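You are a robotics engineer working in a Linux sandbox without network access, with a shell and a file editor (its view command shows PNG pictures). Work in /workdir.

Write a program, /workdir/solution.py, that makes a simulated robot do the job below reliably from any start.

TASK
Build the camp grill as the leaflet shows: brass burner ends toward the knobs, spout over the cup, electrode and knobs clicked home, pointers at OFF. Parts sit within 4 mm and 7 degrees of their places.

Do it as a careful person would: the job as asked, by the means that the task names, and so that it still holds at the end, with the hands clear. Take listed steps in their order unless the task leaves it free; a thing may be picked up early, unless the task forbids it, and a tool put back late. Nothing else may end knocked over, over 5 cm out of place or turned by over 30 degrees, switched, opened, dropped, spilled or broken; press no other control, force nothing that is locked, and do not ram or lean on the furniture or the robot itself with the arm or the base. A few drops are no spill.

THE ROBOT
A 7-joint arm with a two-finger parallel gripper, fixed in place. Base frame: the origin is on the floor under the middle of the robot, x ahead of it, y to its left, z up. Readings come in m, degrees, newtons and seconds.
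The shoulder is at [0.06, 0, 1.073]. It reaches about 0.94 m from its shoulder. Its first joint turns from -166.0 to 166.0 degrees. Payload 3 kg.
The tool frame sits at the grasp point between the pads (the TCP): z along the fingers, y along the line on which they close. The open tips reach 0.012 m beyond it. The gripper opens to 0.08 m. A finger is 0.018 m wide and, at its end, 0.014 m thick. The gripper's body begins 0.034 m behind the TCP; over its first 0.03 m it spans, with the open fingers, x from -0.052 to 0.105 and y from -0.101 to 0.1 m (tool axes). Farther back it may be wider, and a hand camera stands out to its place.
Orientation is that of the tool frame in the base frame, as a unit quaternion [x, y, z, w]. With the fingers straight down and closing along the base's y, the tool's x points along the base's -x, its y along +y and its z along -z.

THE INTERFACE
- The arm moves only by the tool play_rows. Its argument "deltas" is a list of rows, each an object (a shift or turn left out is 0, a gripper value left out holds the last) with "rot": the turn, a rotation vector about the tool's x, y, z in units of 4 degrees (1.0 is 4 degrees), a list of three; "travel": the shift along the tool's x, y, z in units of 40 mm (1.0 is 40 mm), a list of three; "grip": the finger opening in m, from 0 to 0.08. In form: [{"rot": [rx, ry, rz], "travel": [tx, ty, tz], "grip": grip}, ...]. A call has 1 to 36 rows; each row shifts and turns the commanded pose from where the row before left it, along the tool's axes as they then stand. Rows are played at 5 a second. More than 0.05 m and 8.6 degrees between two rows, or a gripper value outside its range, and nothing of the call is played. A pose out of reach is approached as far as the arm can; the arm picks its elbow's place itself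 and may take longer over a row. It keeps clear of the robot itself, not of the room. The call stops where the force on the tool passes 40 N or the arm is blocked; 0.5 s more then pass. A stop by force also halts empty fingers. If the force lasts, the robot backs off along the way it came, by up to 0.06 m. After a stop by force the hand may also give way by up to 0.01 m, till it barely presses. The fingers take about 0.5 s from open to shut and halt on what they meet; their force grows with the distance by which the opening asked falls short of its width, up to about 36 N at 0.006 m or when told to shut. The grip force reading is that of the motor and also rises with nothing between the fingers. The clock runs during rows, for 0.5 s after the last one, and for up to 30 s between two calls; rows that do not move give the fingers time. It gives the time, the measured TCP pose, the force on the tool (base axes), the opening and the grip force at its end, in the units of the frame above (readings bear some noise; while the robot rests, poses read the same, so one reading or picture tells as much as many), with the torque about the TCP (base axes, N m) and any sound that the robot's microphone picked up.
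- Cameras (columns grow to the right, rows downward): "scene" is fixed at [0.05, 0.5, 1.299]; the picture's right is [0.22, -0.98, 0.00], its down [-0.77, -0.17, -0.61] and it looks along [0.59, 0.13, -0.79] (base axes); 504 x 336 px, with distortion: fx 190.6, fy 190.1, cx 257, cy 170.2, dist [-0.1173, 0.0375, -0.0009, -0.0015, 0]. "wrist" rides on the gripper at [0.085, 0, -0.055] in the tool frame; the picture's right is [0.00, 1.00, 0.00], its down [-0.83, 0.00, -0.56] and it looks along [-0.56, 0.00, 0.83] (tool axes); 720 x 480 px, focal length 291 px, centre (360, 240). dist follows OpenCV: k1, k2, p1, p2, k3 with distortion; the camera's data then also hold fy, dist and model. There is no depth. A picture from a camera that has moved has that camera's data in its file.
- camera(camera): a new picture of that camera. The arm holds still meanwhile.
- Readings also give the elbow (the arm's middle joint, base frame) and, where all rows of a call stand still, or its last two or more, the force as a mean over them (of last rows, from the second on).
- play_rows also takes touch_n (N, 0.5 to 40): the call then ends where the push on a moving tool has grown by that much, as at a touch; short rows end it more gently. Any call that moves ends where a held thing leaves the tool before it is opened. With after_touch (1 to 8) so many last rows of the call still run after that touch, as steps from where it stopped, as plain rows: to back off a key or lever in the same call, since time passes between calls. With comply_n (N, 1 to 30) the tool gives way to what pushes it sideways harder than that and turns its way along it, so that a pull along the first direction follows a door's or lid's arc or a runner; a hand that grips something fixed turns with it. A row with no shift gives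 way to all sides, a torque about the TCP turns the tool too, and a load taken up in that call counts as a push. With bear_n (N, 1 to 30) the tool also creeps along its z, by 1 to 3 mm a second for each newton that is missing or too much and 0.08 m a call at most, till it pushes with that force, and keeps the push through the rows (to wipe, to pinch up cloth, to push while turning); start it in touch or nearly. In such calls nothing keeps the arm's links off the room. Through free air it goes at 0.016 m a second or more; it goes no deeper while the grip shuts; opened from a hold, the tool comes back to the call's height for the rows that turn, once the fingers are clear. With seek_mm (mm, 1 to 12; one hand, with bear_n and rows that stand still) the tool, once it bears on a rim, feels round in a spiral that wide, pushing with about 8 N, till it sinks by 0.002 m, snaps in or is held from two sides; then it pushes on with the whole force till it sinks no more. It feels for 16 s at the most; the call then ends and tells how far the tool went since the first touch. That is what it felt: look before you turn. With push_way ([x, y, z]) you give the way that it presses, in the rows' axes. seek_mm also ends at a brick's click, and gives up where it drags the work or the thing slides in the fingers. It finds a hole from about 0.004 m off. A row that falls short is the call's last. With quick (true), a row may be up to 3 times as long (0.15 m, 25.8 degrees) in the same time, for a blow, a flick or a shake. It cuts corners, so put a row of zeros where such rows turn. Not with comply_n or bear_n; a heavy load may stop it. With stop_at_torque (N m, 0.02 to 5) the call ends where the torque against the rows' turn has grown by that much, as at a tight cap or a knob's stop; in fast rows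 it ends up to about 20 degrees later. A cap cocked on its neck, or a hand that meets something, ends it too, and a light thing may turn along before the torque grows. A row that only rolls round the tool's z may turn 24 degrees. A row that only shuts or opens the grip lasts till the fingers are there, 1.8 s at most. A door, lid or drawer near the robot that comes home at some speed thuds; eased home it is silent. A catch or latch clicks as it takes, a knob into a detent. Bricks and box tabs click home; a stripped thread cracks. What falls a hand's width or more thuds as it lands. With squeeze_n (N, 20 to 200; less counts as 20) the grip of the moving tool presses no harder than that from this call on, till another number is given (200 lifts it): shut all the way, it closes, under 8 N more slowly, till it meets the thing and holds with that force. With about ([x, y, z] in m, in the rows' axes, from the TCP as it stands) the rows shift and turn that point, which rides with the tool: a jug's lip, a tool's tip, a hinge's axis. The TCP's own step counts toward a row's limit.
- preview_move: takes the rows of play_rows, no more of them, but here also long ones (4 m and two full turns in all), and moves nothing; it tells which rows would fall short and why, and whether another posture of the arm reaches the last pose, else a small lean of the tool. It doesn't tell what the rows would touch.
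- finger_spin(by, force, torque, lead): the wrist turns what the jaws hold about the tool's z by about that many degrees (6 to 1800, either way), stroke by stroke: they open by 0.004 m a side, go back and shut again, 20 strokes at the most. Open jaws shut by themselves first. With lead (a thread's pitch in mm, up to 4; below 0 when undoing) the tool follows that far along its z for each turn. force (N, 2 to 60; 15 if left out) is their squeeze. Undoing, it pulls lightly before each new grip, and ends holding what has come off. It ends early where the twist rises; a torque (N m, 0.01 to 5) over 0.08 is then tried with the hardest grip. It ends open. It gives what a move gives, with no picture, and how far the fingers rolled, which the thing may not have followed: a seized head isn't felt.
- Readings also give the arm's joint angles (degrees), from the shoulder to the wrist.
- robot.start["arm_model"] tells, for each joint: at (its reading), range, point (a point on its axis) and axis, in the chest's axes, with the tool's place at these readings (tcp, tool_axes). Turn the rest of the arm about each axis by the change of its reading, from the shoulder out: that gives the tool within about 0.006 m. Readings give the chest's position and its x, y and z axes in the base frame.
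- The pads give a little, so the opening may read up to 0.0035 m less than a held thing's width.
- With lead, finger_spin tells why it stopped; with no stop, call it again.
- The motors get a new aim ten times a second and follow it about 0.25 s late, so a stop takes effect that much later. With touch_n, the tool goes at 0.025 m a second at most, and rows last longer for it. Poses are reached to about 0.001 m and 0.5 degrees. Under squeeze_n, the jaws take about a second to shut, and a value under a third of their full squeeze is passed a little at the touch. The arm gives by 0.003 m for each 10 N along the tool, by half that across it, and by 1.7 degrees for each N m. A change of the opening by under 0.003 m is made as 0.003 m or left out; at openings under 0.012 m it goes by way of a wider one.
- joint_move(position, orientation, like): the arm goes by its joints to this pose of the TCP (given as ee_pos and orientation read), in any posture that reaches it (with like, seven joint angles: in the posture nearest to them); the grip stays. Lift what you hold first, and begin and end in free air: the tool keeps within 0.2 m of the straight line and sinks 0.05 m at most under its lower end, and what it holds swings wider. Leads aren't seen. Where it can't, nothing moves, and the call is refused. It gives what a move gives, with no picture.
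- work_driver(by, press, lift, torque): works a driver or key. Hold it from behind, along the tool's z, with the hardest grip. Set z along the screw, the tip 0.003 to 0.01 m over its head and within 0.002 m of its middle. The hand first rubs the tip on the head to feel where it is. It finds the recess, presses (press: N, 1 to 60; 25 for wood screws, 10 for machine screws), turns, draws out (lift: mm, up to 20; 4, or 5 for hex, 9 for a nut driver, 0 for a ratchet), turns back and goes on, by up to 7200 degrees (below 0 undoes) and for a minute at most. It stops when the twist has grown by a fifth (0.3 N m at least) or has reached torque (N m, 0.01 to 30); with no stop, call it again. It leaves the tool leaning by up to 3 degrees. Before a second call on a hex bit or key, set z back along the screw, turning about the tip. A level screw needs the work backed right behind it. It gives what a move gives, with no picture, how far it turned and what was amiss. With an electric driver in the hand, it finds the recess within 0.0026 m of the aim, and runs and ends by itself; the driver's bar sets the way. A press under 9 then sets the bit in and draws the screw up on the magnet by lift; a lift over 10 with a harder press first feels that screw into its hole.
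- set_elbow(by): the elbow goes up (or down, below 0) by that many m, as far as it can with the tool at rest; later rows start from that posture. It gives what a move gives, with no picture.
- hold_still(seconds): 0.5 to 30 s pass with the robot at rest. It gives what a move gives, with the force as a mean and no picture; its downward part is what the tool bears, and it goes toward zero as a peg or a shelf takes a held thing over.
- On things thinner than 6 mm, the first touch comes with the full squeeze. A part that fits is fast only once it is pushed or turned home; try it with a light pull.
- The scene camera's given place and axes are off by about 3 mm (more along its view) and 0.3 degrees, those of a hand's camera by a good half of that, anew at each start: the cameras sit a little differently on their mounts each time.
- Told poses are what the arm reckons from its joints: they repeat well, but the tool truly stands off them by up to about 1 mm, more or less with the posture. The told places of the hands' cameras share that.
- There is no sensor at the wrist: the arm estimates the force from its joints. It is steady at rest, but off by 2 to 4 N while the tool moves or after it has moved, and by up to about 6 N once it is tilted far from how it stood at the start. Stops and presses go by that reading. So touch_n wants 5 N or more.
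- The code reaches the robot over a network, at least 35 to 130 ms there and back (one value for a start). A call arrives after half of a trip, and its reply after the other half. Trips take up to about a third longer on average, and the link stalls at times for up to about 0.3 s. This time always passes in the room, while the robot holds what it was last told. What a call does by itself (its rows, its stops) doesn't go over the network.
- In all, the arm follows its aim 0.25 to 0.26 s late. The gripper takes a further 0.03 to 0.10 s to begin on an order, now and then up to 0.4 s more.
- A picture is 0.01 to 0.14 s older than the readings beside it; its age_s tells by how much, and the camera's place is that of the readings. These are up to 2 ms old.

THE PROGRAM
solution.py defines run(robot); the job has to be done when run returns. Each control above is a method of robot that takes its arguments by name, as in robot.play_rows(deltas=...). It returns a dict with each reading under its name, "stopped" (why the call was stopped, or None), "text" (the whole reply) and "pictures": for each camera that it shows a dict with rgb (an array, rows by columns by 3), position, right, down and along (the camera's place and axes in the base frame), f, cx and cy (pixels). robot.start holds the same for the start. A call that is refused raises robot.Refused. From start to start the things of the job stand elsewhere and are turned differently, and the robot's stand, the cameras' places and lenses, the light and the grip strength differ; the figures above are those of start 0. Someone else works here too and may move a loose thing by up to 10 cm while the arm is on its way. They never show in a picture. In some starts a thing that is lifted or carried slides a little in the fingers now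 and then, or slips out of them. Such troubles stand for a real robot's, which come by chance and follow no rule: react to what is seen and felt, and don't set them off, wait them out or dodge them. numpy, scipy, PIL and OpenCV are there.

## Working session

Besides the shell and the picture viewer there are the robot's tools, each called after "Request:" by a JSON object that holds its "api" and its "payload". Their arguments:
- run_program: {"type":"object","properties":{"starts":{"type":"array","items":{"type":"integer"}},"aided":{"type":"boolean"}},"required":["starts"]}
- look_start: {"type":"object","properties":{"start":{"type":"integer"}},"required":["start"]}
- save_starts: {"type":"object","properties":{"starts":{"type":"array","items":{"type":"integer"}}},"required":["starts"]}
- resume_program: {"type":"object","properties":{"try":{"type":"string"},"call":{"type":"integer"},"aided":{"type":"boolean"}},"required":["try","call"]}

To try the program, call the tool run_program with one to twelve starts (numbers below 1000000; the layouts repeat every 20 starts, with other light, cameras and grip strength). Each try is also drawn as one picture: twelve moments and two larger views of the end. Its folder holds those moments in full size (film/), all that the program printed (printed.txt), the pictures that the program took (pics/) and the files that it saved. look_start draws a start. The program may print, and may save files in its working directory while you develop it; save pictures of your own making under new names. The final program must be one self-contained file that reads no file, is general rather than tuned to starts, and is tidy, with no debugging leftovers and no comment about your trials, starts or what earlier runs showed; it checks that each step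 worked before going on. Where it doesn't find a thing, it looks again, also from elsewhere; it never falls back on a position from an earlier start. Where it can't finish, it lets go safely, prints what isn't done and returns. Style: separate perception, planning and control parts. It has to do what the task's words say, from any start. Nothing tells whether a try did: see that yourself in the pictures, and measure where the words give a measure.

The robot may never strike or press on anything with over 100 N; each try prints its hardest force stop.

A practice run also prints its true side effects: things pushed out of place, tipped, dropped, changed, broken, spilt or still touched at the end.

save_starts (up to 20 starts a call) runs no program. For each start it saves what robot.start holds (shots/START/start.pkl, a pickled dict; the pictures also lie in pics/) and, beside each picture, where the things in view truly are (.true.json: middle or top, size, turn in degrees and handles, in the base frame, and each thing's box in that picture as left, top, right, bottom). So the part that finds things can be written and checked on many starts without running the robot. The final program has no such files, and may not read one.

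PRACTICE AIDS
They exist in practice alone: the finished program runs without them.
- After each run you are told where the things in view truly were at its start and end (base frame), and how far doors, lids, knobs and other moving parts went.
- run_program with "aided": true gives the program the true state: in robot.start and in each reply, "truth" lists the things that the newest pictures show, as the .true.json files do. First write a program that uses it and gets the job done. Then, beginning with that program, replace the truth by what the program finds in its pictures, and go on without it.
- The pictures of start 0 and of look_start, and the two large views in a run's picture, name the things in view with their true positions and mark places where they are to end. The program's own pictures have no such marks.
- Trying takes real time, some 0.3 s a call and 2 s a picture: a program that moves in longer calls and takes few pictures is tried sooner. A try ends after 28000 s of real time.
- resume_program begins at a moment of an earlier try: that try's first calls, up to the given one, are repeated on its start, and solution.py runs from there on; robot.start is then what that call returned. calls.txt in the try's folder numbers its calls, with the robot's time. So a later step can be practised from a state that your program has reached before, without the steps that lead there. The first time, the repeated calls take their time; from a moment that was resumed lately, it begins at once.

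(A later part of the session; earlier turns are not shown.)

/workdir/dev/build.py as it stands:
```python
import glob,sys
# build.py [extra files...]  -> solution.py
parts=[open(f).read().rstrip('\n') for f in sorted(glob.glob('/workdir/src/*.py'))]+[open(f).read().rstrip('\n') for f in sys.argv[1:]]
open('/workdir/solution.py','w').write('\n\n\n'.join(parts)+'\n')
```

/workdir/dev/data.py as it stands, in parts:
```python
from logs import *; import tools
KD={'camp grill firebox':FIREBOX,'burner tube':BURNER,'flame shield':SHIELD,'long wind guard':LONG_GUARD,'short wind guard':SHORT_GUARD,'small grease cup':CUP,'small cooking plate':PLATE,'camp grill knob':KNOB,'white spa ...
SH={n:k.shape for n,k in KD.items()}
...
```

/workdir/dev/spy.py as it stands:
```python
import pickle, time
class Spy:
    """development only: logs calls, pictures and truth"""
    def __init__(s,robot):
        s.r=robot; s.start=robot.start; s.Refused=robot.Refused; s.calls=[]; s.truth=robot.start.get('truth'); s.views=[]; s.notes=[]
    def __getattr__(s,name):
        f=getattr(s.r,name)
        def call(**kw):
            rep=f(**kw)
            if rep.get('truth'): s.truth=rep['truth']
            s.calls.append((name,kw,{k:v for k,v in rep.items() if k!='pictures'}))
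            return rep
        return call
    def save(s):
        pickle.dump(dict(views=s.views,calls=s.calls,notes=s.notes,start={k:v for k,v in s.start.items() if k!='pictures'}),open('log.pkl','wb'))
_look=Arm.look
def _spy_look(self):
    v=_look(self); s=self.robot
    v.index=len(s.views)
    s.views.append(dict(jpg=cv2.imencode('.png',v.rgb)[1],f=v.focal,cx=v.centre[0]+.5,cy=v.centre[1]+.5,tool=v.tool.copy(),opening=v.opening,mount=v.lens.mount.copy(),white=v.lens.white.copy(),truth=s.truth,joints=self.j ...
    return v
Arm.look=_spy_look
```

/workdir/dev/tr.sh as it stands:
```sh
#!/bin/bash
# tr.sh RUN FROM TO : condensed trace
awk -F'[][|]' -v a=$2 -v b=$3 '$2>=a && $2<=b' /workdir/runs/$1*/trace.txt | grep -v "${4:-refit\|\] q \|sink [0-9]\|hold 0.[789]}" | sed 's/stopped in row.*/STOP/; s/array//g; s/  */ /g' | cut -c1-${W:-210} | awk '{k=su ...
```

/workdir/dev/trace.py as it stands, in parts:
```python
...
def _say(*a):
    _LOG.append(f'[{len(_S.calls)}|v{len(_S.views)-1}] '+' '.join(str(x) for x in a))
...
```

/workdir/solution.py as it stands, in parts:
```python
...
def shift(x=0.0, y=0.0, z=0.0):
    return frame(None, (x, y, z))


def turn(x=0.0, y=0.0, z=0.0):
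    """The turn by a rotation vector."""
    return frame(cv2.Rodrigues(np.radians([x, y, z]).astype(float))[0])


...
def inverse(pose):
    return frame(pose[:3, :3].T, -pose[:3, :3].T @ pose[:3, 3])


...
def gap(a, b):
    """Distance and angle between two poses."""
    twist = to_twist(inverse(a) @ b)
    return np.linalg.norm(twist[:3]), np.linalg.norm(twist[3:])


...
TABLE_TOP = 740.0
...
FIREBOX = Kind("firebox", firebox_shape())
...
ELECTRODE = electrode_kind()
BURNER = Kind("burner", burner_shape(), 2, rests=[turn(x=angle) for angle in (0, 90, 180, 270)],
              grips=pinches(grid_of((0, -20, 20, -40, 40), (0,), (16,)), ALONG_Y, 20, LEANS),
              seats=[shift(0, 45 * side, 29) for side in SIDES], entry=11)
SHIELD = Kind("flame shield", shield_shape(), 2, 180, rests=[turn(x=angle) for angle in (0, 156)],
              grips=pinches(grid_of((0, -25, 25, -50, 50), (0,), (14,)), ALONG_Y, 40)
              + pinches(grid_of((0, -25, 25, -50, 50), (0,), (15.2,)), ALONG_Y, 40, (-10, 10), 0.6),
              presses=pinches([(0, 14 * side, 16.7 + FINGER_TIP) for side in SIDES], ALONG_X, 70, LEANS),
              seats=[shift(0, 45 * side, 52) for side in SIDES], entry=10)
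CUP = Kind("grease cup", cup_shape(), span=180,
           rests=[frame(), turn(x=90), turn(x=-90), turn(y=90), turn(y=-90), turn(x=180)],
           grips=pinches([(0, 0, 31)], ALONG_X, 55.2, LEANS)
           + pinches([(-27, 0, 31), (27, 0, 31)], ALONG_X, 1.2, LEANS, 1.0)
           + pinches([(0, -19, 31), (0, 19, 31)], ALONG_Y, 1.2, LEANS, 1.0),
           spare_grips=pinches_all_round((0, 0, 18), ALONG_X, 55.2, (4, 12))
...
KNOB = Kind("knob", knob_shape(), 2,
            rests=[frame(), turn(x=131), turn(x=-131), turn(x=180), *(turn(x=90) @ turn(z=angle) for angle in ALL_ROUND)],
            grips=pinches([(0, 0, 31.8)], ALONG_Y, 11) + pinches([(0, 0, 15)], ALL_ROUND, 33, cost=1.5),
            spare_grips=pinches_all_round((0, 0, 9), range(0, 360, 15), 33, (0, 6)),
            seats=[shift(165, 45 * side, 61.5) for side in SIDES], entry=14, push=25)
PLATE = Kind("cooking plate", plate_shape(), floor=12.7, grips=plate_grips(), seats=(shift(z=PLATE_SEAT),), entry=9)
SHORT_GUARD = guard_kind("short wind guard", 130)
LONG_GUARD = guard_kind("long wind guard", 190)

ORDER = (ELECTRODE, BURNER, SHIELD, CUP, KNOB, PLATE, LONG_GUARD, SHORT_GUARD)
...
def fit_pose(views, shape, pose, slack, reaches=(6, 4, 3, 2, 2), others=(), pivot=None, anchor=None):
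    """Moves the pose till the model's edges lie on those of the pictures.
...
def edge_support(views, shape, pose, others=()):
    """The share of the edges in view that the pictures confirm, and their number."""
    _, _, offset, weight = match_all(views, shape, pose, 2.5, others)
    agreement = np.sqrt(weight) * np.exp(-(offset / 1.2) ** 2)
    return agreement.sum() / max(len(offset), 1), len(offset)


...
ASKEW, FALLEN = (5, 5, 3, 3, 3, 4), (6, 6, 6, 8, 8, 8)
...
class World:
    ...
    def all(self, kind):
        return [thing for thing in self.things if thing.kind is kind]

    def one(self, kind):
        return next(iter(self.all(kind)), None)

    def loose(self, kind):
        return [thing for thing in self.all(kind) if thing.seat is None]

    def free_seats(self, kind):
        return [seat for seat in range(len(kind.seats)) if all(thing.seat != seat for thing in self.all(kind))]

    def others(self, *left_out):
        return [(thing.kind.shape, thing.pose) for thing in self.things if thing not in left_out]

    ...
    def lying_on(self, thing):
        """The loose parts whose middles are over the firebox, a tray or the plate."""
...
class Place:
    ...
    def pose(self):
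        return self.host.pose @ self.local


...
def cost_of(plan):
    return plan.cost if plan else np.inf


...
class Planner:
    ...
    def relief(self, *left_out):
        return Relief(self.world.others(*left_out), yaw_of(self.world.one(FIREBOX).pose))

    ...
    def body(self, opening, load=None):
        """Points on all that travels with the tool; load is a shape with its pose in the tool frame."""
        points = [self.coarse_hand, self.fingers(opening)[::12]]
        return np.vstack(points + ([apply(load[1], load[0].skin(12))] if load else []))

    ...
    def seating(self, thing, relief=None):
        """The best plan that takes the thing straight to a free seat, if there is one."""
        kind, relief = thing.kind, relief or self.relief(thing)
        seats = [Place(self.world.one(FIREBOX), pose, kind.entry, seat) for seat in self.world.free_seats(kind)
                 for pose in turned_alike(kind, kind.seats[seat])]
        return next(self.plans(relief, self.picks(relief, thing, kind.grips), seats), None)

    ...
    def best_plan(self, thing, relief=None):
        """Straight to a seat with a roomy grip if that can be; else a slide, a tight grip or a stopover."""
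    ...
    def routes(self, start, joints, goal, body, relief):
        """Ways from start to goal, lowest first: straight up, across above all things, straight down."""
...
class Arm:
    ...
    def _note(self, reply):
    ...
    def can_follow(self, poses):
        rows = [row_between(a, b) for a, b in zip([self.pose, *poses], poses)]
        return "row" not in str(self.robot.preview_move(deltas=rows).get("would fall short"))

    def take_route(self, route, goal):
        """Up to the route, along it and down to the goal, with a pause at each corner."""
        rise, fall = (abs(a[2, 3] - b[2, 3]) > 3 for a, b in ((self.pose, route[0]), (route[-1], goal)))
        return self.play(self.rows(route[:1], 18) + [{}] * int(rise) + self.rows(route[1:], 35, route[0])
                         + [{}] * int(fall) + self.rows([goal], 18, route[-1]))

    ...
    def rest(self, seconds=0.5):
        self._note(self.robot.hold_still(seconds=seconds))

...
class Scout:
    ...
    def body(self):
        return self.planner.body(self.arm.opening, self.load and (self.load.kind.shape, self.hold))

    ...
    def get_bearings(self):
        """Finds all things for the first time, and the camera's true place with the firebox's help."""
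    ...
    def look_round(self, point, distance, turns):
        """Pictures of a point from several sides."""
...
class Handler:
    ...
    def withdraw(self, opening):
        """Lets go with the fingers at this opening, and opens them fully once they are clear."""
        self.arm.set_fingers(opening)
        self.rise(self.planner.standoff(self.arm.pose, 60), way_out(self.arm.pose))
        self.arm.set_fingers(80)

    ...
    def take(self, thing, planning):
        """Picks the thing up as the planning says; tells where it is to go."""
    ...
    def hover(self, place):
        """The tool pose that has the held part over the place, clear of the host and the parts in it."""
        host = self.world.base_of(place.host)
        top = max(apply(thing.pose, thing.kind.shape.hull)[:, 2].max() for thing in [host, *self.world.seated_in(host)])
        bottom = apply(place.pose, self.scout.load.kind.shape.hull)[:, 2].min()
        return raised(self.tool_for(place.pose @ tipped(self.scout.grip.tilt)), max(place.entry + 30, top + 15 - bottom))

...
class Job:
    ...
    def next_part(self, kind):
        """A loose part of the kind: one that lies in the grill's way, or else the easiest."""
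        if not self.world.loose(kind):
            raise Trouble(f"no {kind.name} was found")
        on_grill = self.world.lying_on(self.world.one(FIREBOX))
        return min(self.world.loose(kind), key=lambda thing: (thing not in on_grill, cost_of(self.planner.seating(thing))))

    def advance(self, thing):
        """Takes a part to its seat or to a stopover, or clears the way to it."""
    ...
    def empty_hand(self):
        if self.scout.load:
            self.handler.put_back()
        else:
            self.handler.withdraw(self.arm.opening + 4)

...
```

View /workdir/tmp/a.png

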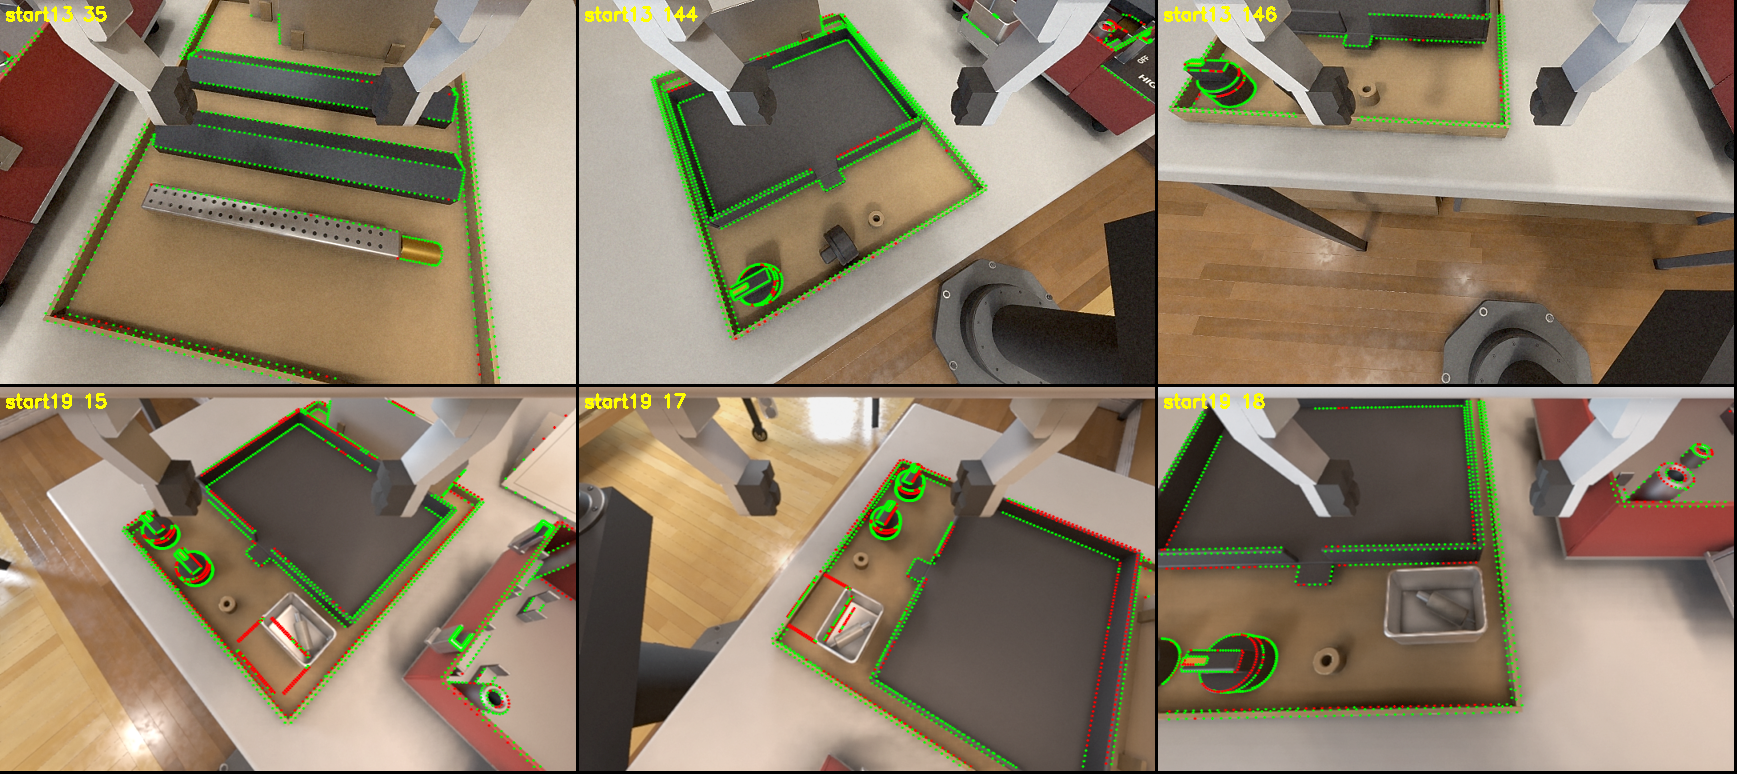

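```bash
cd /workdir/dev && python3 mv.py 3 0.8 026_start16:19:180,80,540,320 026_start16:44 026_start16:178:180,80,540,320 026_start18:19 026_start18:313 026_start13:77; W=200 ./tr.sh 026_start16 66 110 '\] q \|sink \|hold 0.[789]' | grep -i "electrode" | head -6;  W=200 ./tr.sh 026_start16 192 235 zzz | grep "stray";  W=200 ./tr.sh 026_start16 906 1000 '\] q \|sink \|hold 0.[789]' | grep -i "knob" | head -12; W=200 ./tr.sh 026_start18 57 140 '\] q \|sink \|hold 0.[789]' | grep -i "electrode" | head -8; W=200 ./tr.sh 026_start13 418 530 '\] q \|sink \|refit' | head -14
```

```text
[66|v14] DROP electrode 1.00 [212.5 382. 851.4]
[68|v14] >> let go on purpose: electrode
[68|v14] RECOVER let go on purpose: electrode None [205.3 380.1 875.9] None
[84|v17] stray electrode [('0.53', ([350.3, 518.7, 822.4]), '-40 73'), ('0.40', ([311.7, 568.1, 744.9]), '-35 66'), ('0.38', ([211.7, 380.8, 841.1]), '90 173')] TRUE [([0.212, 0.382, 0.834], -176.0, 0
[210|v42] stray burner [('0.76', ([435.4, 246.6, 815.3]), '-45 114'), ('0.27', ([273.4, 143.8, 736.2]), '134 95'), ('0.20', ([591.1, 394.8, 746.5]), '129 28')] TRUE [([0.479, 0.027, 0.752], -45.0, 0),
[906|v170] DROP knob 0.00 [ -5. 507. 774.]
[908|v170] >> let go on purpose: knob
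[908|v170] RECOVER let go on purpose: knob None [ -5.2 506.4 788.7] None
[927|v173] stray knob [('0.80', ([ -4.9, 507.1, 759.3]), '-45 0'), ('0.13', ([153.5, 465.1, 786.5]), '-134 81'), ('0.12', ([102.2, 681.7, 771.2]), '174 135')] TRUE [([0.48, 0.282, 0.816], -45.0, 0), (
[937|v175] refit knob 0.77 [ 0.3 0.1 -0.2 -0. 0. 0.7] z745.1
[937|v175] plan knob ('0.0 o25.0 w11.0', ([ 0. , 0. , 31.8]), 'h136', 'p0', None, ('plate tray', None, 0))
[937|v175] plan knob ('0.0 o25.0 w11.0', ([ 0. , 0. , 31.8]), 'h136', 'p0', None, ('plate tray', None, 0))
[942|v176] refit knob 0.80 [ 0.4 0. 0.1 -0. -0. 0.3] z745.2
[942|v176] plan knob ('0.0 o25.0 w11.0', ([ 0. , 0. , 31.8]), 'h136', 'p0', None, ('plate tray', None, 0))
[946|v177] refit knob 0.75 [ 0.3 -0.1 0. -0. -0. -0.5] z745.2
[946|v177] plan knob ('0.0 o25.0 w11.0', ([ 0. , 0. , 31.8]), 'h135', 'p0', None, ('plate tray', None, 0))
[972|v181] refit knob 0.77 [ 0. 0.2 0.1 0. -0. 0.7] z745.1
[57|v12] DROP electrode 0.74 [395. 316.9 825.6]
[59|v12] >> let go on purpose: electrode
[59|v12] RECOVER let go on purpose: electrode None [394.6 316.6 854.2] None
[75|v15] stray electrode [('0.85', ([379.9, 336.2, 745.5]), '-141 91'), ('0.46', ([564.7, 356.2, 832.9]), '163 151'), ('0.35', ([372.4, 340.8, 756.8]), '164 162')] TRUE [([0.38, 0.335, 0.747], -142.0,
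[83|v17] refit electrode 0.07 [0. 0. 0. 0. 0. 0.] z746.0
[83|v17] >> the electrode is not where it should be
[83|v17] RECOVER the electrode is not where it should be None [370.6 368.1 829.1] None
[99|v20] stray electrode [('0.85', ([303.9, 282.7, 746.2]), '-103 90'), ('0.44', ([216.1, 372.3, 794.2]), '-149 135'), ('0.39', ([309.5, 282.6, 762.9]), '-144 3')] TRUE [([0.305, 0.282, 0.747], -104.0
[418|v75] DROP flame shield 0.27 [559.9 194.9 834. ]
[420|v75] >> let go on purpose: flame shield
[420|v75] RECOVER let go on purpose: flame shield None [559.8 194.7 848.8] None
[436|v78] stray burner [('0.73', ([551.3, 99.6, 752.4]), '-45 13'), ('0.26', ([539.3, 164.2, 761.2]), '155 154'), ('0.19', ([518.2, 279.5, 739.5]), '-132 80')] TRUE [([0.462, 0.309, 0.777], -133.0, 0)
[452|v82] stray flame shield [('0.66', ([552.7, 169.8, 761.6]), '154 3'), ('0.30', ([478. , 209.7, 812.1]), '152 37'), ('0.22', ([459.5, 268.6, 825.7]), '57 8')] TRUE [([0.462, 0.309, 0.801], 46.0, 0)
[494|v92] plan flame shield ('0.9 o54.0 w40.0', ([-25., 0., 14.]), 'h-26', 'p4', None, ('firebox', 0, 0))
[498|v93] plan flame shield ('1.1 o54.0 w40.0', ([-25., 0., 14.]), 'h-26', 'p7', None, ('firebox', 0, 0))
[509|v94] closed o40.0 F [0.7 1.1 0.4]
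[512|v95] hold 0.73 [ 0. -0.4 1.1 0. -0.2 -0.1] o40.0 F [-0.2 0.7 -2.1]
[516|v96] hold 0.67 [ 0. -0. 0. 0. -0. 0.] o40.0 F [ 0.1 0.5 -0.7]
[520|v97] hold 0.49 [-0. -0. 0.5 0. -8.7 -0.3] o40.0 F [ 0.1 0.9 -0.6]
[524|v97] >> a part slipped from the fingers
[524|v97] RECOVER a part slipped from the fingers None [419.7 394. 822. ] STOP
```

View /workdir/tmp/a.png

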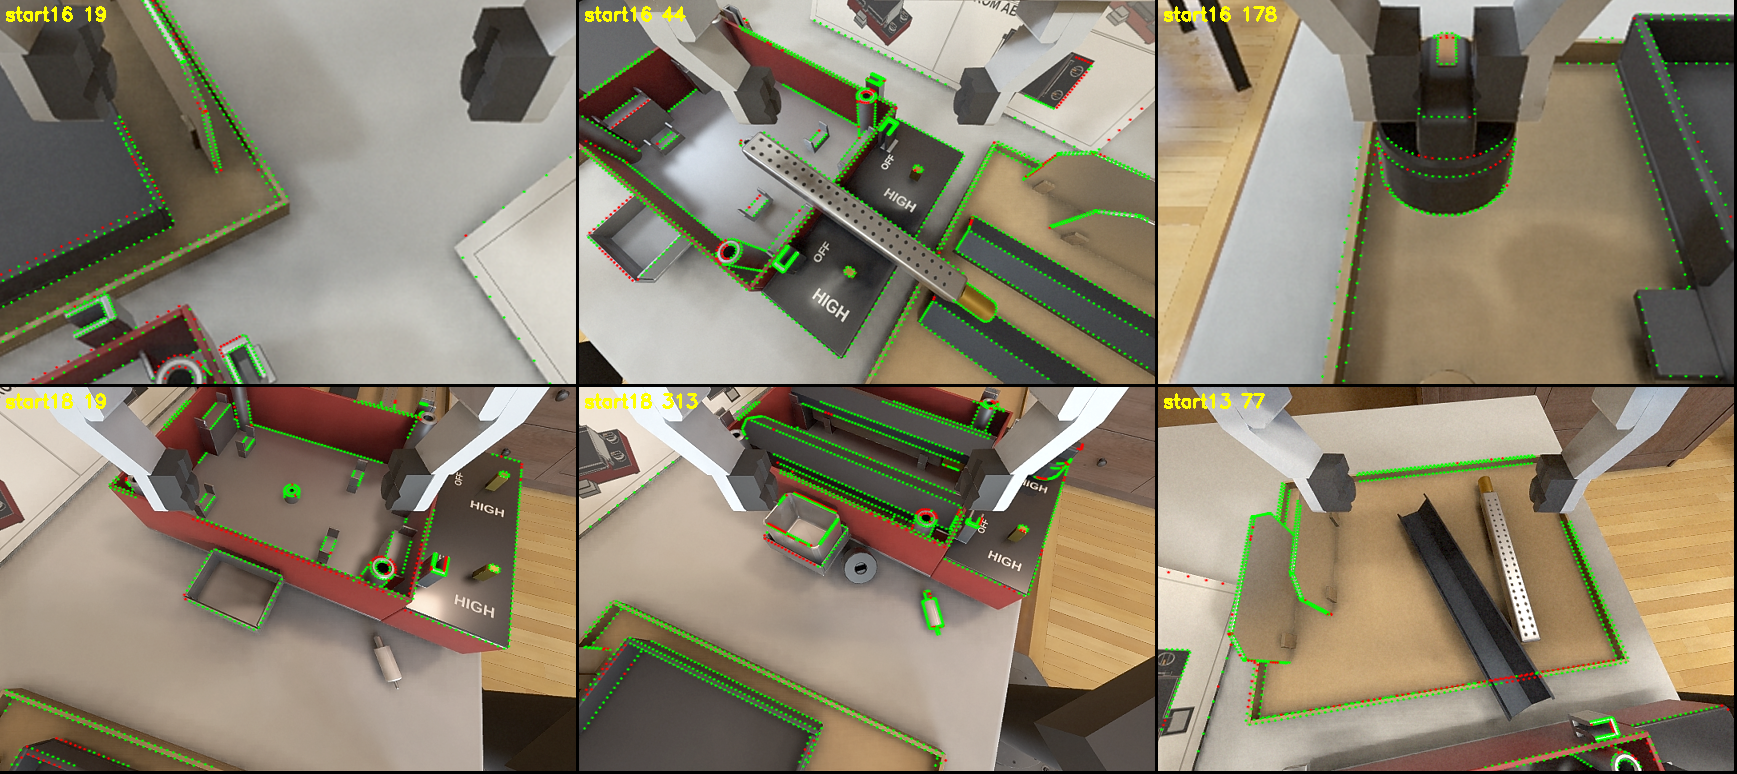

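```bash
cd /workdir && cat > dev/collect.py <<'E'
# practice only: lets go of each part on its way and takes pictures of where it lands
import random, zlib
_KD={'burner tube':BURNER,'flame shield':SHIELD,'long wind guard':LONG_GUARD,'short wind guard':SHORT_GUARD,'small grease cup':CUP,'camp grill knob':KNOB,'white spark electrode':ELECTRODE}
def _collect(job):
    arm,world,scout,planner,h=job.arm,job.world,job.scout,job.planner,job.handler
    scout.get_bearings(); fb=world.one(FIREBOX); spent=[]
    rng=random.Random(zlib.crc32(repr(np.round(fb.pose[:2,3],2).tolist()).encode()))
    seat_first=rng.choice(SEAT_FIRST)
    for kind in (ELECTRODE,BURNER,BURNER,SHIELD,SHIELD,CUP,KNOB,KNOB):
      try:
        if kind in ORDER[:seat_first]:
            while world.free_seats(kind): job.advance(job.next_part(kind))
            continue
        inside=[t for t in spent if t in world.lying_on(fb)]
        planning=lambda t: planner.best_plan(t,planner.relief(t,*inside))
        thing=min((t for t in world.loose(kind) if t not in spent),key=lambda t:cost_of(planner.seating(t)))
        place=h.take(thing,planning); goal=h.hover(place); share=rng.uniform(0.1,1.05)
        route=next(r for r in planner.routes(arm.pose,arm.joints,goal,scout.body(),planner.relief()) if arm.can_follow([*r,goal]))
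        part=route[:max(1,round(share*len(route)))]; arm.take_route(part,part[-1])
        at=(arm.pose@scout.hold)[:3,3]; first=len(_S.views)
        arm._note(arm.robot.play_rows(deltas=[{'grip':min(arm.opening+8,80)/1000}])); arm.rest(1); scout.load=None
        point=np.array([*arm.pose[:2,3],TABLE_TOP+20]); h.withdraw(arm.opening+4)
        views=scout.look_round(point,220,(0,-75,75))
        def true():
            for w in _S.views[:first-1:-1]:
                c=[t for t in w['truth'] or [] if _KD.get(t['name']) is kind and all(np.linalg.norm(np.array(t['centre'])*1e3-o.middle)>8 for o in world.all(kind))]
                if c: return min(c,key=lambda t:np.linalg.norm(np.array(t['centre'])*1e3-at))
        t=true(); close=[]
        if t: close=scout.look_round(np.array(t['centre'])*1e3,150,(-45,45)); t=true()
        _S.notes.append(dict(kind=kind.name,share=share,at=at,point=point,first=first,far=len(views),close=len(close),truth=t,world=[(o.kind.name,o.pose.copy(),o.seat) for o in world.things]))
        _say('>> ',kind.name[:5],t and t['tilt'])
        if t and close:
            c=shift(*np.array(t['centre'])*1e3); back=shift(*-kind.shape.middle)
            guesses=[c@turn(z=t['yaw']+a)@turn(x=s*t['tilt'])@back for a in range(0,360,90 if kind in (BURNER,SHIELD) else 20) for s in (1,-1)]
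            guesses+=[c@turn(z=t['yaw'])@turn(y=s*t['tilt'])@back for s in (1,-1)]
            poses=[fit_pose(close,kind.shape,g,FALLEN,(5,3,2),world.others()) for g in guesses]
            thing.pose=max(poses,key=lambda p:edge_support(close,kind.shape,p,world.others())[0]-gap(p@inverse(back),c)[0]/30)
            world.things.append(thing); spent.append(thing)
      except (Trouble,arm.robot.Refused,StopIteration,ValueError) as e:
        _say('>> ',kind.name[:5],repr(e)[:40])
        if isinstance(e,Dropped): scout.load=None
        job.empty_hand()
    return True
Job.build=_collect
E
echo "SEAT_FIRST=(0,0,0,0,2)" > tmp/q_col.py; python3 dev/build.py dev/spy.py dev/trace.py tmp/q_col.py dev/collect.py && python3 -c "import ast;ast.parse(open('solution.py').read())"
```

```text
(no output)
```

Request:
{"api": "run_program", "payload": {"starts": [0,1,6,7,8,12,15,17], "aided": true}}

```text
start 0: the program ran to its end; ended at 452 s after 314 calls; force stops 0; side effects: cg knob1 on the floor; picture: runs/027_start0/film.png
truly, at the start (base frame, m): camp grill firebox middle [0.476, 0.411, 0.781], turned -140.0 degrees; burner tube middle [0.621, 0.098, 0.752], turned -45.0 degrees; flame shield middle [0.7, 0.177, 0.753], turned -45.0 degrees; burner tube middle [0.657, 0.134, 0.752], turned -45.0 degrees; flame shield middle [0.75, 0.226, 0.753], turned -45.0 degrees; long wind guard middle [0.359, 0.747, 0.778], turned -45.0 degrees; short wind guard middle [0.8, 0.305, 0.778], turned -45.0 degrees; short wind guard middle [0.803, 0.251, 0.778], turned -45.0 degrees; small grease cup middle [0.224, 0.49, 0.762], turned -45.0 degrees; small cooking plate middle [0.266, 0.655, 0.759], turned -45.0 degrees; camp grill knob middle [0.092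, 0.622, 0.758], turned -45.0 degrees; camp grill knob middle [0.137, 0.577, 0.758], turned -45.0 degrees; white spark electrode middle [0.16, 0.538, 0.75], turned 22.0 degrees
truly, at the end (base frame, m): camp grill firebox middle [0.476, 0.411, 0.781], turned -140.0 degrees; burner tube middle [0.598, 0.171, 0.758], turned -69.0 degrees; flame shield middle [0.621, 0.237, 0.772], turned -29.0 degrees; burner tube middle [0.588, 0.284, 0.748], turned -132.0 degrees; flame shield middle [0.75, 0.226, 0.753], turned -45.0 degrees; long wind guard middle [0.359, 0.747, 0.778], turned -45.0 degrees; short wind guard middle [0.8, 0.305, 0.778], turned -45.0 degrees; short wind guard middle [0.803, 0.251, 0.778], turned -45.0 degrees; small cooking plate middle [0.266, 0.655, 0.759], turned -45.0 degrees; white spark electrode middle [0.16, 0.538, 0.75], turned 22.0 degrees; camp grill plate tray middle [0.258, 0.647, 0.751], turned -45.0 degrees
 elect Amiss("electrode can't be gripped wh |  burne 0 |  burne 4 |  flame 159 |  flame Amiss("flame shield can't be gripped |  greas 0 |  knob 0 |  knob 0 | grill is built

start 1: the program ran to its end; ended at 646 s after 431 calls; force stops 0; side effects: none; picture: runs/027_start1/film.png
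truly, at the start (base frame, m): camp grill firebox middle [0.445, 0.368, 0.781], turned -47.0 degrees; burner tube middle [0.585, 0.062, 0.752], turned -45.0 degrees; flame shield middle [0.665, 0.141, 0.753], turned -45.0 degrees; burner tube middle [0.622, 0.098, 0.752], turned -45.0 degrees; flame shield middle [0.714, 0.191, 0.753], turned -45.0 degrees; long wind guard middle [0.323, 0.712, 0.778], turned -45.0 degrees; short wind guard middle [0.765, 0.27, 0.778], turned -45.0 degrees; short wind guard middle [0.767, 0.216, 0.778], turned -45.0 degrees; small grease cup middle [0.189, 0.455, 0.762], turned -45.0 degrees; small cooking plate middle [0.231, 0.619, 0.759], turned -45.0 degrees; camp grill knob middle [0.057, 0.587, 0.758], turned -45.0 degrees; camp grill knob middle [0.105, 0.56, 0.758], turned -39.0 degrees; white spark electrode middle [0.147, 0.521, 0.75], turned -145.0 degrees; burner tray middle [0.679, 0.156, 0.751], turned -45.0 degrees
truly, at the end (base frame, m): camp grill firebox middle [0.445, 0.368, 0.781], turned -47.0 degrees; burner tube middle [0.425, 0.323, 0.809], turned -40.0 degrees; flame shield middle [0.505, 0.361, 0.809], turned -35.0 degrees; burner tube middle [0.436, 0.344, 0.797], turned -35.0 degrees; flame shield middle [0.625, 0.208, 0.787], turned -38.0 degrees; long wind guard middle [0.323, 0.712, 0.778], turned -45.0 degrees; short wind guard middle [0.765, 0.27, 0.778], turned -45.0 degrees; short wind guard middle [0.767, 0.216, 0.778], turned -45.0 degrees; small grease cup middle [0.241, 0.409, 0.766], turned -46.0 degrees; small cooking plate middle [0.231, 0.619, 0.759], turned -45.0 degrees; camp grill knob middle [0.344, 0.426, 0.785], turned -43.0 degrees; camp grill knob middle [0.292, 0.453, 0.757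], turned 135.0 degrees; white spark electrode middle [0.218, 0.48, 0.751], turned 174.0 degrees; camp grill plate tray middle [0.223, 0.611, 0.751], turned -45.0 degrees
 elect 90 |  burne 17 |  burne 22 |  flame 1 |  flame 17 |  greas 18 |  knob 88 |  knob 94 | grill is built

start 6: the program ran to its end; ended at 609 s after 431 calls; force stops 0; side effects: none; picture: runs/027_start6/film.png
truly, at the start (base frame, m): camp grill firebox middle [0.506, 0.351, 0.781], turned 134.0 degrees; burner tube middle [0.621, 0.027, 0.752], turned -45.0 degrees; flame shield middle [0.7, 0.106, 0.753], turned -45.0 degrees; burner tube middle [0.657, 0.063, 0.752], turned -45.0 degrees; flame shield middle [0.75, 0.155, 0.753], turned -45.0 degrees; long wind guard middle [0.359, 0.677, 0.778], turned -45.0 degrees; short wind guard middle [0.8, 0.235, 0.778], turned -45.0 degrees; short wind guard middle [0.803, 0.18, 0.778], turned -45.0 degrees; small grease cup middle [0.224, 0.419, 0.762], turned -45.0 degrees; small cooking plate middle [0.266, 0.584, 0.759], turned -45.0 degrees; camp grill knob middle [0.092, 0.552, 0.758], turned -45.0 degrees; camp grill knob middle [0.137, 0.506, 0.758], turned -45.0 degrees; white spark electrode middle [0.176, 0.467, 0.768], turned -45.0 degrees; camp grill plate tray middle [0.258, 0.576, 0.751], turned -45.0 degrees
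truly, at the end (base frame, m): camp grill firebox middle [0.506, 0.351, 0.781], turned 134.0 degrees; burner tube middle [0.591, 0.062, 0.758], turned -21.0 degrees; flame shield middle [0.544, 0.35, 0.801], turned -46.0 degrees; burner tube middle [0.642, 0.084, 0.752], turned -35.0 degrees; flame shield middle [0.642, 0.211, 0.802], turned -46.0 degrees; long wind guard middle [0.359, 0.677, 0.778], turned -45.0 degrees; short wind guard middle [0.8, 0.234, 0.778], turned -45.0 degrees; short wind guard middle [0.802, 0.18, 0.778], turned -45.0 degrees; small grease cup middle [0.322, 0.437, 0.792], turned -45.0 degrees; small cooking plate middle [0.266, 0.584, 0.759], turned -45.0 degrees; camp grill knob middle [0.175, 0.532, 0.759], turned -11.0 degrees; camp grill knob middle [0.345, 0.411, 0.82], turned 156.0 degrees; white spark electrode middle [0.399, 0.394, 0.807], turned -48.0 degrees; camp grill plate tray middle [0.258, 0.576, 0.751], turned -45.0 degrees; camp grill leaflet middle [0.681, 0.591, 0.873], turned -38.0 degrees
 elect 90 |  burne 0 |  burne 5 |  flame 0 |  flame 25 |  greas 60 |  knob 125 |  knob 30 | grill is built

start 7: the program ran to its end; ended at 529 s after 341 calls; force stops 0; side effects: none; picture: runs/027_start7/film.png
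truly, at the start (base frame, m): camp grill firebox middle [0.556, 0.34, 0.781], turned -46.0 degrees; burner tube middle [0.692, 0.027, 0.752], turned -45.0 degrees; flame shield middle [0.771, 0.106, 0.753], turned -45.0 degrees; burner tube middle [0.728, 0.063, 0.752], turned -45.0 degrees; flame shield middle [0.82, 0.156, 0.753], turned -45.0 degrees; long wind guard middle [0.429, 0.677, 0.778], turned -45.0 degrees; short wind guard middle [0.871, 0.235, 0.778], turned -45.0 degrees; short wind guard middle [0.873, 0.18, 0.778], turned -45.0 degrees; small grease cup middle [0.295, 0.419, 0.762], turned -45.0 degrees; small cooking plate middle [0.337, 0.584, 0.759], turned -45.0 degrees; camp grill knob middle [0.168, 0.559, 0.758], turned 82.0 degrees; camp grill knob middle [0.211, 0.518, 0.758], turned 48.0 degrees; white spark electrode middle [0.246, 0.489, 0.75], turned -122.0 degrees
truly, at the end (base frame, m): camp grill firebox middle [0.556, 0.34, 0.781], turned -46.0 degrees; burner tube middle [0.68, 0.051, 0.754], turned -27.0 degrees; flame shield middle [0.757, 0.106, 0.753], turned -51.0 degrees; burner tube middle [0.738, 0.189, 0.783], turned -40.0 degrees; flame shield middle [0.822, 0.157, 0.753], turned -45.0 degrees; long wind guard middle [0.429, 0.677, 0.778], turned -45.0 degrees; short wind guard middle [0.871, 0.235, 0.778], turned -45.0 degrees; short wind guard middle [0.873, 0.18, 0.778], turned -45.0 degrees; small grease cup middle [0.309, 0.41, 0.767], turned -45.0 degrees; small cooking plate middle [0.337, 0.584, 0.759], turned -45.0 degrees; camp grill knob middle [0.169, 0.573, 0.758], turned 38.0 degrees; camp grill knob middle [0.212, 0.516, 0.758], turned 48.0 degrees; white spark electrode middle [0.559, 0.25,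 0.834], turned -120.0 degrees; camp grill plate tray middle [0.329, 0.576, 0.751], turned -45.0 degrees
 elect 0 |  burne 20 |  burne 97 |  flame 156 |  flame Amiss("flame shield can't be gripped |  greas 11 |  knob 0 |  knob ValueError('min() iterable argument is e | grill is built

start 8: the program ran to its end; ended at 556 s after 379 calls; force stops 0; side effects: none; picture: runs/027_start8/film.png
truly, at the start (base frame, m): camp grill firebox middle [0.401, 0.265, 0.781], turned -140.0 degrees; burner tube middle [0.55, -0.044, 0.752], turned -45.0 degrees; flame shield middle [0.629, 0.035, 0.753], turned -45.0 degrees; burner tube middle [0.586, -0.008, 0.752], turned -45.0 degrees; flame shield middle [0.679, 0.085, 0.753], turned -45.0 degrees; long wind guard middle [0.288, 0.606, 0.778], turned -45.0 degrees; short wind guard middle [0.73, 0.164, 0.778], turned -45.0 degrees; short wind guard middle [0.732, 0.109, 0.778], turned -45.0 degrees; small grease cup middle [0.154, 0.349, 0.762], turned -45.0 degrees; small cooking plate middle [0.195, 0.513, 0.759], turned -45.0 degrees; camp grill knob middle [0.021, 0.481, 0.758], turned -45.0 degrees; camp grill knob middle [0.082, 0.438, 0.758], turned 137.0 degrees; white spark electrode middle [0.105, 0.397, 0.768], turned -45.0 degrees; burner tray middle [0.643, 0.049, 0.751], turned -45.0 degrees
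truly, at the end (base frame, m): camp grill firebox middle [0.401, 0.265, 0.781], turned -140.0 degrees; flame shield middle [0.527, 0.145, 0.801], turned -8.0 degrees; burner tube middle [0.565, 0.027, 0.757], turned -59.0 degrees; flame shield middle [0.679, 0.085, 0.753], turned -45.0 degrees; long wind guard middle [0.288, 0.606, 0.778], turned -45.0 degrees; short wind guard middle [0.73, 0.164, 0.778], turned -45.0 degrees; short wind guard middle [0.732, 0.109, 0.778], turned -45.0 degrees; small grease cup middle [0.32, 0.357, 0.803], turned -123.0 degrees; small cooking plate middle [0.195, 0.513, 0.759], turned -45.0 degrees; camp grill knob middle [0.057, 0.469, 0.758], turned -37.0 degrees; camp grill knob middle [0.1, 0.44, 0.761], turned 2.0 degrees; camp grill plate tray middle [0.188, 0.506, 0.751], turned -45.0 degrees
 elect 0 |  burne 3 |  burne 0 |  flame 18 |  flame Amiss("flame shield can't be gripped |  greas 0 |  knob 87 |  knob 131 | grill is built

start 12: the program ran to its end; ended at 618 s after 435 calls; force stops 0; side effects: none; picture: runs/027_start12/film.png
truly, at the start (base frame, m): camp grill firebox middle [0.314, 0.373, 0.781], turned -45.0 degrees; burner tube middle [0.444, 0.062, 0.752], turned -45.0 degrees; flame shield middle [0.523, 0.141, 0.753], turned -45.0 degrees; burner tube middle [0.48, 0.098, 0.752], turned -45.0 degrees; flame shield middle [0.573, 0.191, 0.753], turned -45.0 degrees; long wind guard middle [0.182, 0.712, 0.778], turned -45.0 degrees; short wind guard middle [0.624, 0.27, 0.778], turned -45.0 degrees; short wind guard middle [0.626, 0.216, 0.778], turned -45.0 degrees; small grease cup middle [0.047, 0.455, 0.762], turned -45.0 degrees; small cooking plate middle [0.089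, 0.619, 0.759], turned -45.0 degrees; camp grill knob middle [-0.085, 0.587, 0.758], turned -45.0 degrees; camp grill knob middle [-0.021, 0.544, 0.758], turned 128.0 degrees; white spark electrode middle [-0.001, 0.503, 0.768], turned -45.0 degrees; camp grill leaflet middle [0.487, 0.644, 0.873], turned -41.0 degrees; camp grill plate tray middle [0.081, 0.612, 0.751], turned -45.0 degrees
truly, at the end (base frame, m): camp grill firebox middle [0.314, 0.373, 0.781], turned -45.0 degrees; burner tube middle [0.34, 0.436, 0.781], turned -45.0 degrees; flame shield middle [0.322, 0.346, 0.804], turned -44.0 degrees; burner tube middle [0.367, 0.381, 0.802], turned -40.0 degrees; flame shield middle [0.495, 0.226, 0.788], turned -44.0 degrees; long wind guard middle [0.182, 0.712, 0.778], turned -45.0 degrees; short wind guard middle [0.624, 0.27, 0.778], turned -45.0 degrees; short wind guard middle [0.626, 0.216, 0.778], turned -45.0 degrees; small grease cup middle [0.103, 0.408, 0.765], turned -45.0 degrees; small cooking plate middle [0.089, 0.619, 0.759], turned -45.0 degrees; camp grill knob middle [0.094, 0.464, 0.76], turned 71.0 degrees; camp grill knob middle [0.041, 0.528, 0.761], turned -139.0 degrees; camp grill plate tray middle [0.081, 0.612, 0.751], turned -45.0 degrees
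 elect 0 |  burne 22 |  burne 36 |  flame 11 |  flame 162 |  greas 17 |  knob 90 |  knob 90 | grill is built

start 15: the program ran to its end; ended at 647 s after 418 calls; force stops 0; side effects: none; picture: runs/027_start15/film.png
truly, at the start (base frame, m): camp grill firebox middle [0.439, 0.434, 0.781], turned -44.0 degrees; burner tube middle [0.56, 0.13, 0.752], turned -45.0 degrees; flame shield middle [0.665, 0.212, 0.753], turned -45.0 degrees; burner tube middle [0.622, 0.169, 0.752], turned -45.0 degrees; flame shield middle [0.714, 0.262, 0.753], turned -45.0 degrees; long wind guard middle [0.323, 0.783, 0.778], turned -45.0 degrees; short wind guard middle [0.765, 0.341, 0.778], turned -45.0 degrees; short wind guard middle [0.767, 0.286, 0.778], turned -45.0 degrees; small grease cup middle [0.189, 0.525, 0.762], turned -45.0 degrees; small cooking plate middle [0.231, 0.69, 0.759], turned -45.0 degrees; camp grill knob middle [0.057, 0.658, 0.758], turned -45.0 degrees; camp grill knob middle [0.102, 0.612, 0.758], turned -45.0 degrees; white spark electrode middle [0.17, 0.58, 0.75], turned 58.0 degrees; camp grill plate tray middle [0.223, 0.682, 0.751], turned -45.0 degrees
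truly, at the end (base frame, m): camp grill firebox middle [0.488, 0.464, 0.781], turned -32.0 degrees; burner tube middle [0.56, 0.13, 0.752], turned -45.0 degrees; flame shield middle [0.54, 0.281, 0.762], turned -40.0 degrees; burner tube middle [0.452, 0.456, 0.777], turned -32.0 degrees; flame shield middle [0.522, 0.384, 0.823], turned -37.0 degrees; long wind guard middle [0.323, 0.783, 0.778], turned -45.0 degrees; short wind guard middle [0.765, 0.34, 0.778], turned -45.0 degrees; short wind guard middle [0.767, 0.286, 0.778], turned -45.0 degrees; small grease cup middle [0.214, 0.465, 0.768], turned -44.0 degrees; small cooking plate middle [0.231, 0.69, 0.759], turned -45.0 degrees; camp grill knob middle [0.137, 0.605, 0.758], turned 45.0 degrees; camp grill knob middle [0.573, 0.499, 0.777], turned 112.0 degrees; white spark electrode middle [0.162, 0.568, 0.75], turned -133.0 degrees; camp grill leaflet middle [0.758, 0.583, 0.873], turned -51.0 degrees; burner tray middle [0.678, 0.226, 0.751], turned -45.0 degrees; camp grill plate tray middle [0.223, 0.682, 0.751], turned -45.0 degrees
 elect Amiss('firebox is not where it shoul |  burne Amiss('firebox is not where it shoul |  burne Amiss("burner can't be gripped where |  flame 157 |  flame 6 |  greas 24 |  knob 131 |  knob 88 | grill is built

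start 17: the program ran to its end; ended at 653 s after 433 calls; force stops 0; side effects: cg knob1 on the floor; picture: runs/027_start17/film.png
truly, at the start (base frame, m): camp grill firebox middle [0.338, 0.35, 0.781], turned -45.0 degrees; burner tube middle [0.479, 0.027, 0.752], turned -45.0 degrees; flame shield middle [0.559, 0.106, 0.753], turned -45.0 degrees; burner tube middle [0.515, 0.063, 0.752], turned -45.0 degrees; flame shield middle [0.608, 0.155, 0.753], turned -45.0 degrees; long wind guard middle [0.217, 0.677, 0.778], turned -45.0 degrees; short wind guard middle [0.659, 0.235, 0.778], turned -45.0 degrees; short wind guard middle [0.661, 0.18, 0.778], turned -45.0 degrees; small grease cup middle [0.083, 0.419, 0.762], turned -45.0 degrees; small cooking plate middle [0.125, 0.584, 0.759], turned -45.0 degrees; camp grill knob middle [-0.053, 0.566, 0.758], turned 100.0 degrees; camp grill knob middle [0.013, 0.508, 0.758], turned -24.0 degrees; white spark electrode middle [0.035, 0.467, 0.768], turned -45.0 degrees; camp grill leaflet middle [0.578, 0.552, 0.873], turned -43.0 degrees; camp grill plate tray middle [0.117, 0.576, 0.751], turned -45.0 degrees; burner tray middle [0.573, 0.12, 0.751], turned -45.0 degrees
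truly, at the end (base frame, m): camp grill firebox middle [0.338, 0.35, 0.781], turned -45.0 degrees; burner tube middle [0.429, 0.114, 0.76], turned -44.0 degrees; flame shield middle [0.367, 0.399, 0.8], turned -50.0 degrees; burner tube middle [0.491, 0.094, 0.757], turned -45.0 degrees; flame shield middle [0.338, 0.363, 0.797], turned -51.0 degrees; long wind guard middle [0.217, 0.677, 0.778], turned -45.0 degrees; short wind guard middle [0.659, 0.234, 0.778], turned -45.0 degrees; short wind guard middle [0.661, 0.18, 0.778], turned -45.0 degrees; small grease cup middle [0.082, 0.418, 0.762], turned -43.0 degrees; small cooking plate middle [0.124, 0.584, 0.759], turned -45.0 degrees; camp grill knob middle [0.061, 0.475, 0.758], turned 131.0 degrees; white spark electrode middle [0.132, 0.439, 0.766], turned -59.0 degrees; camp grill plate tray middle [0.116, 0.576, 0.751], turned -45.0 degrees
 elect 0 |  burne 3 |  burne 5 |  flame 17 |  flame 153 |  greas 0 |  knob 0 |  knob 131 | grill is built
```

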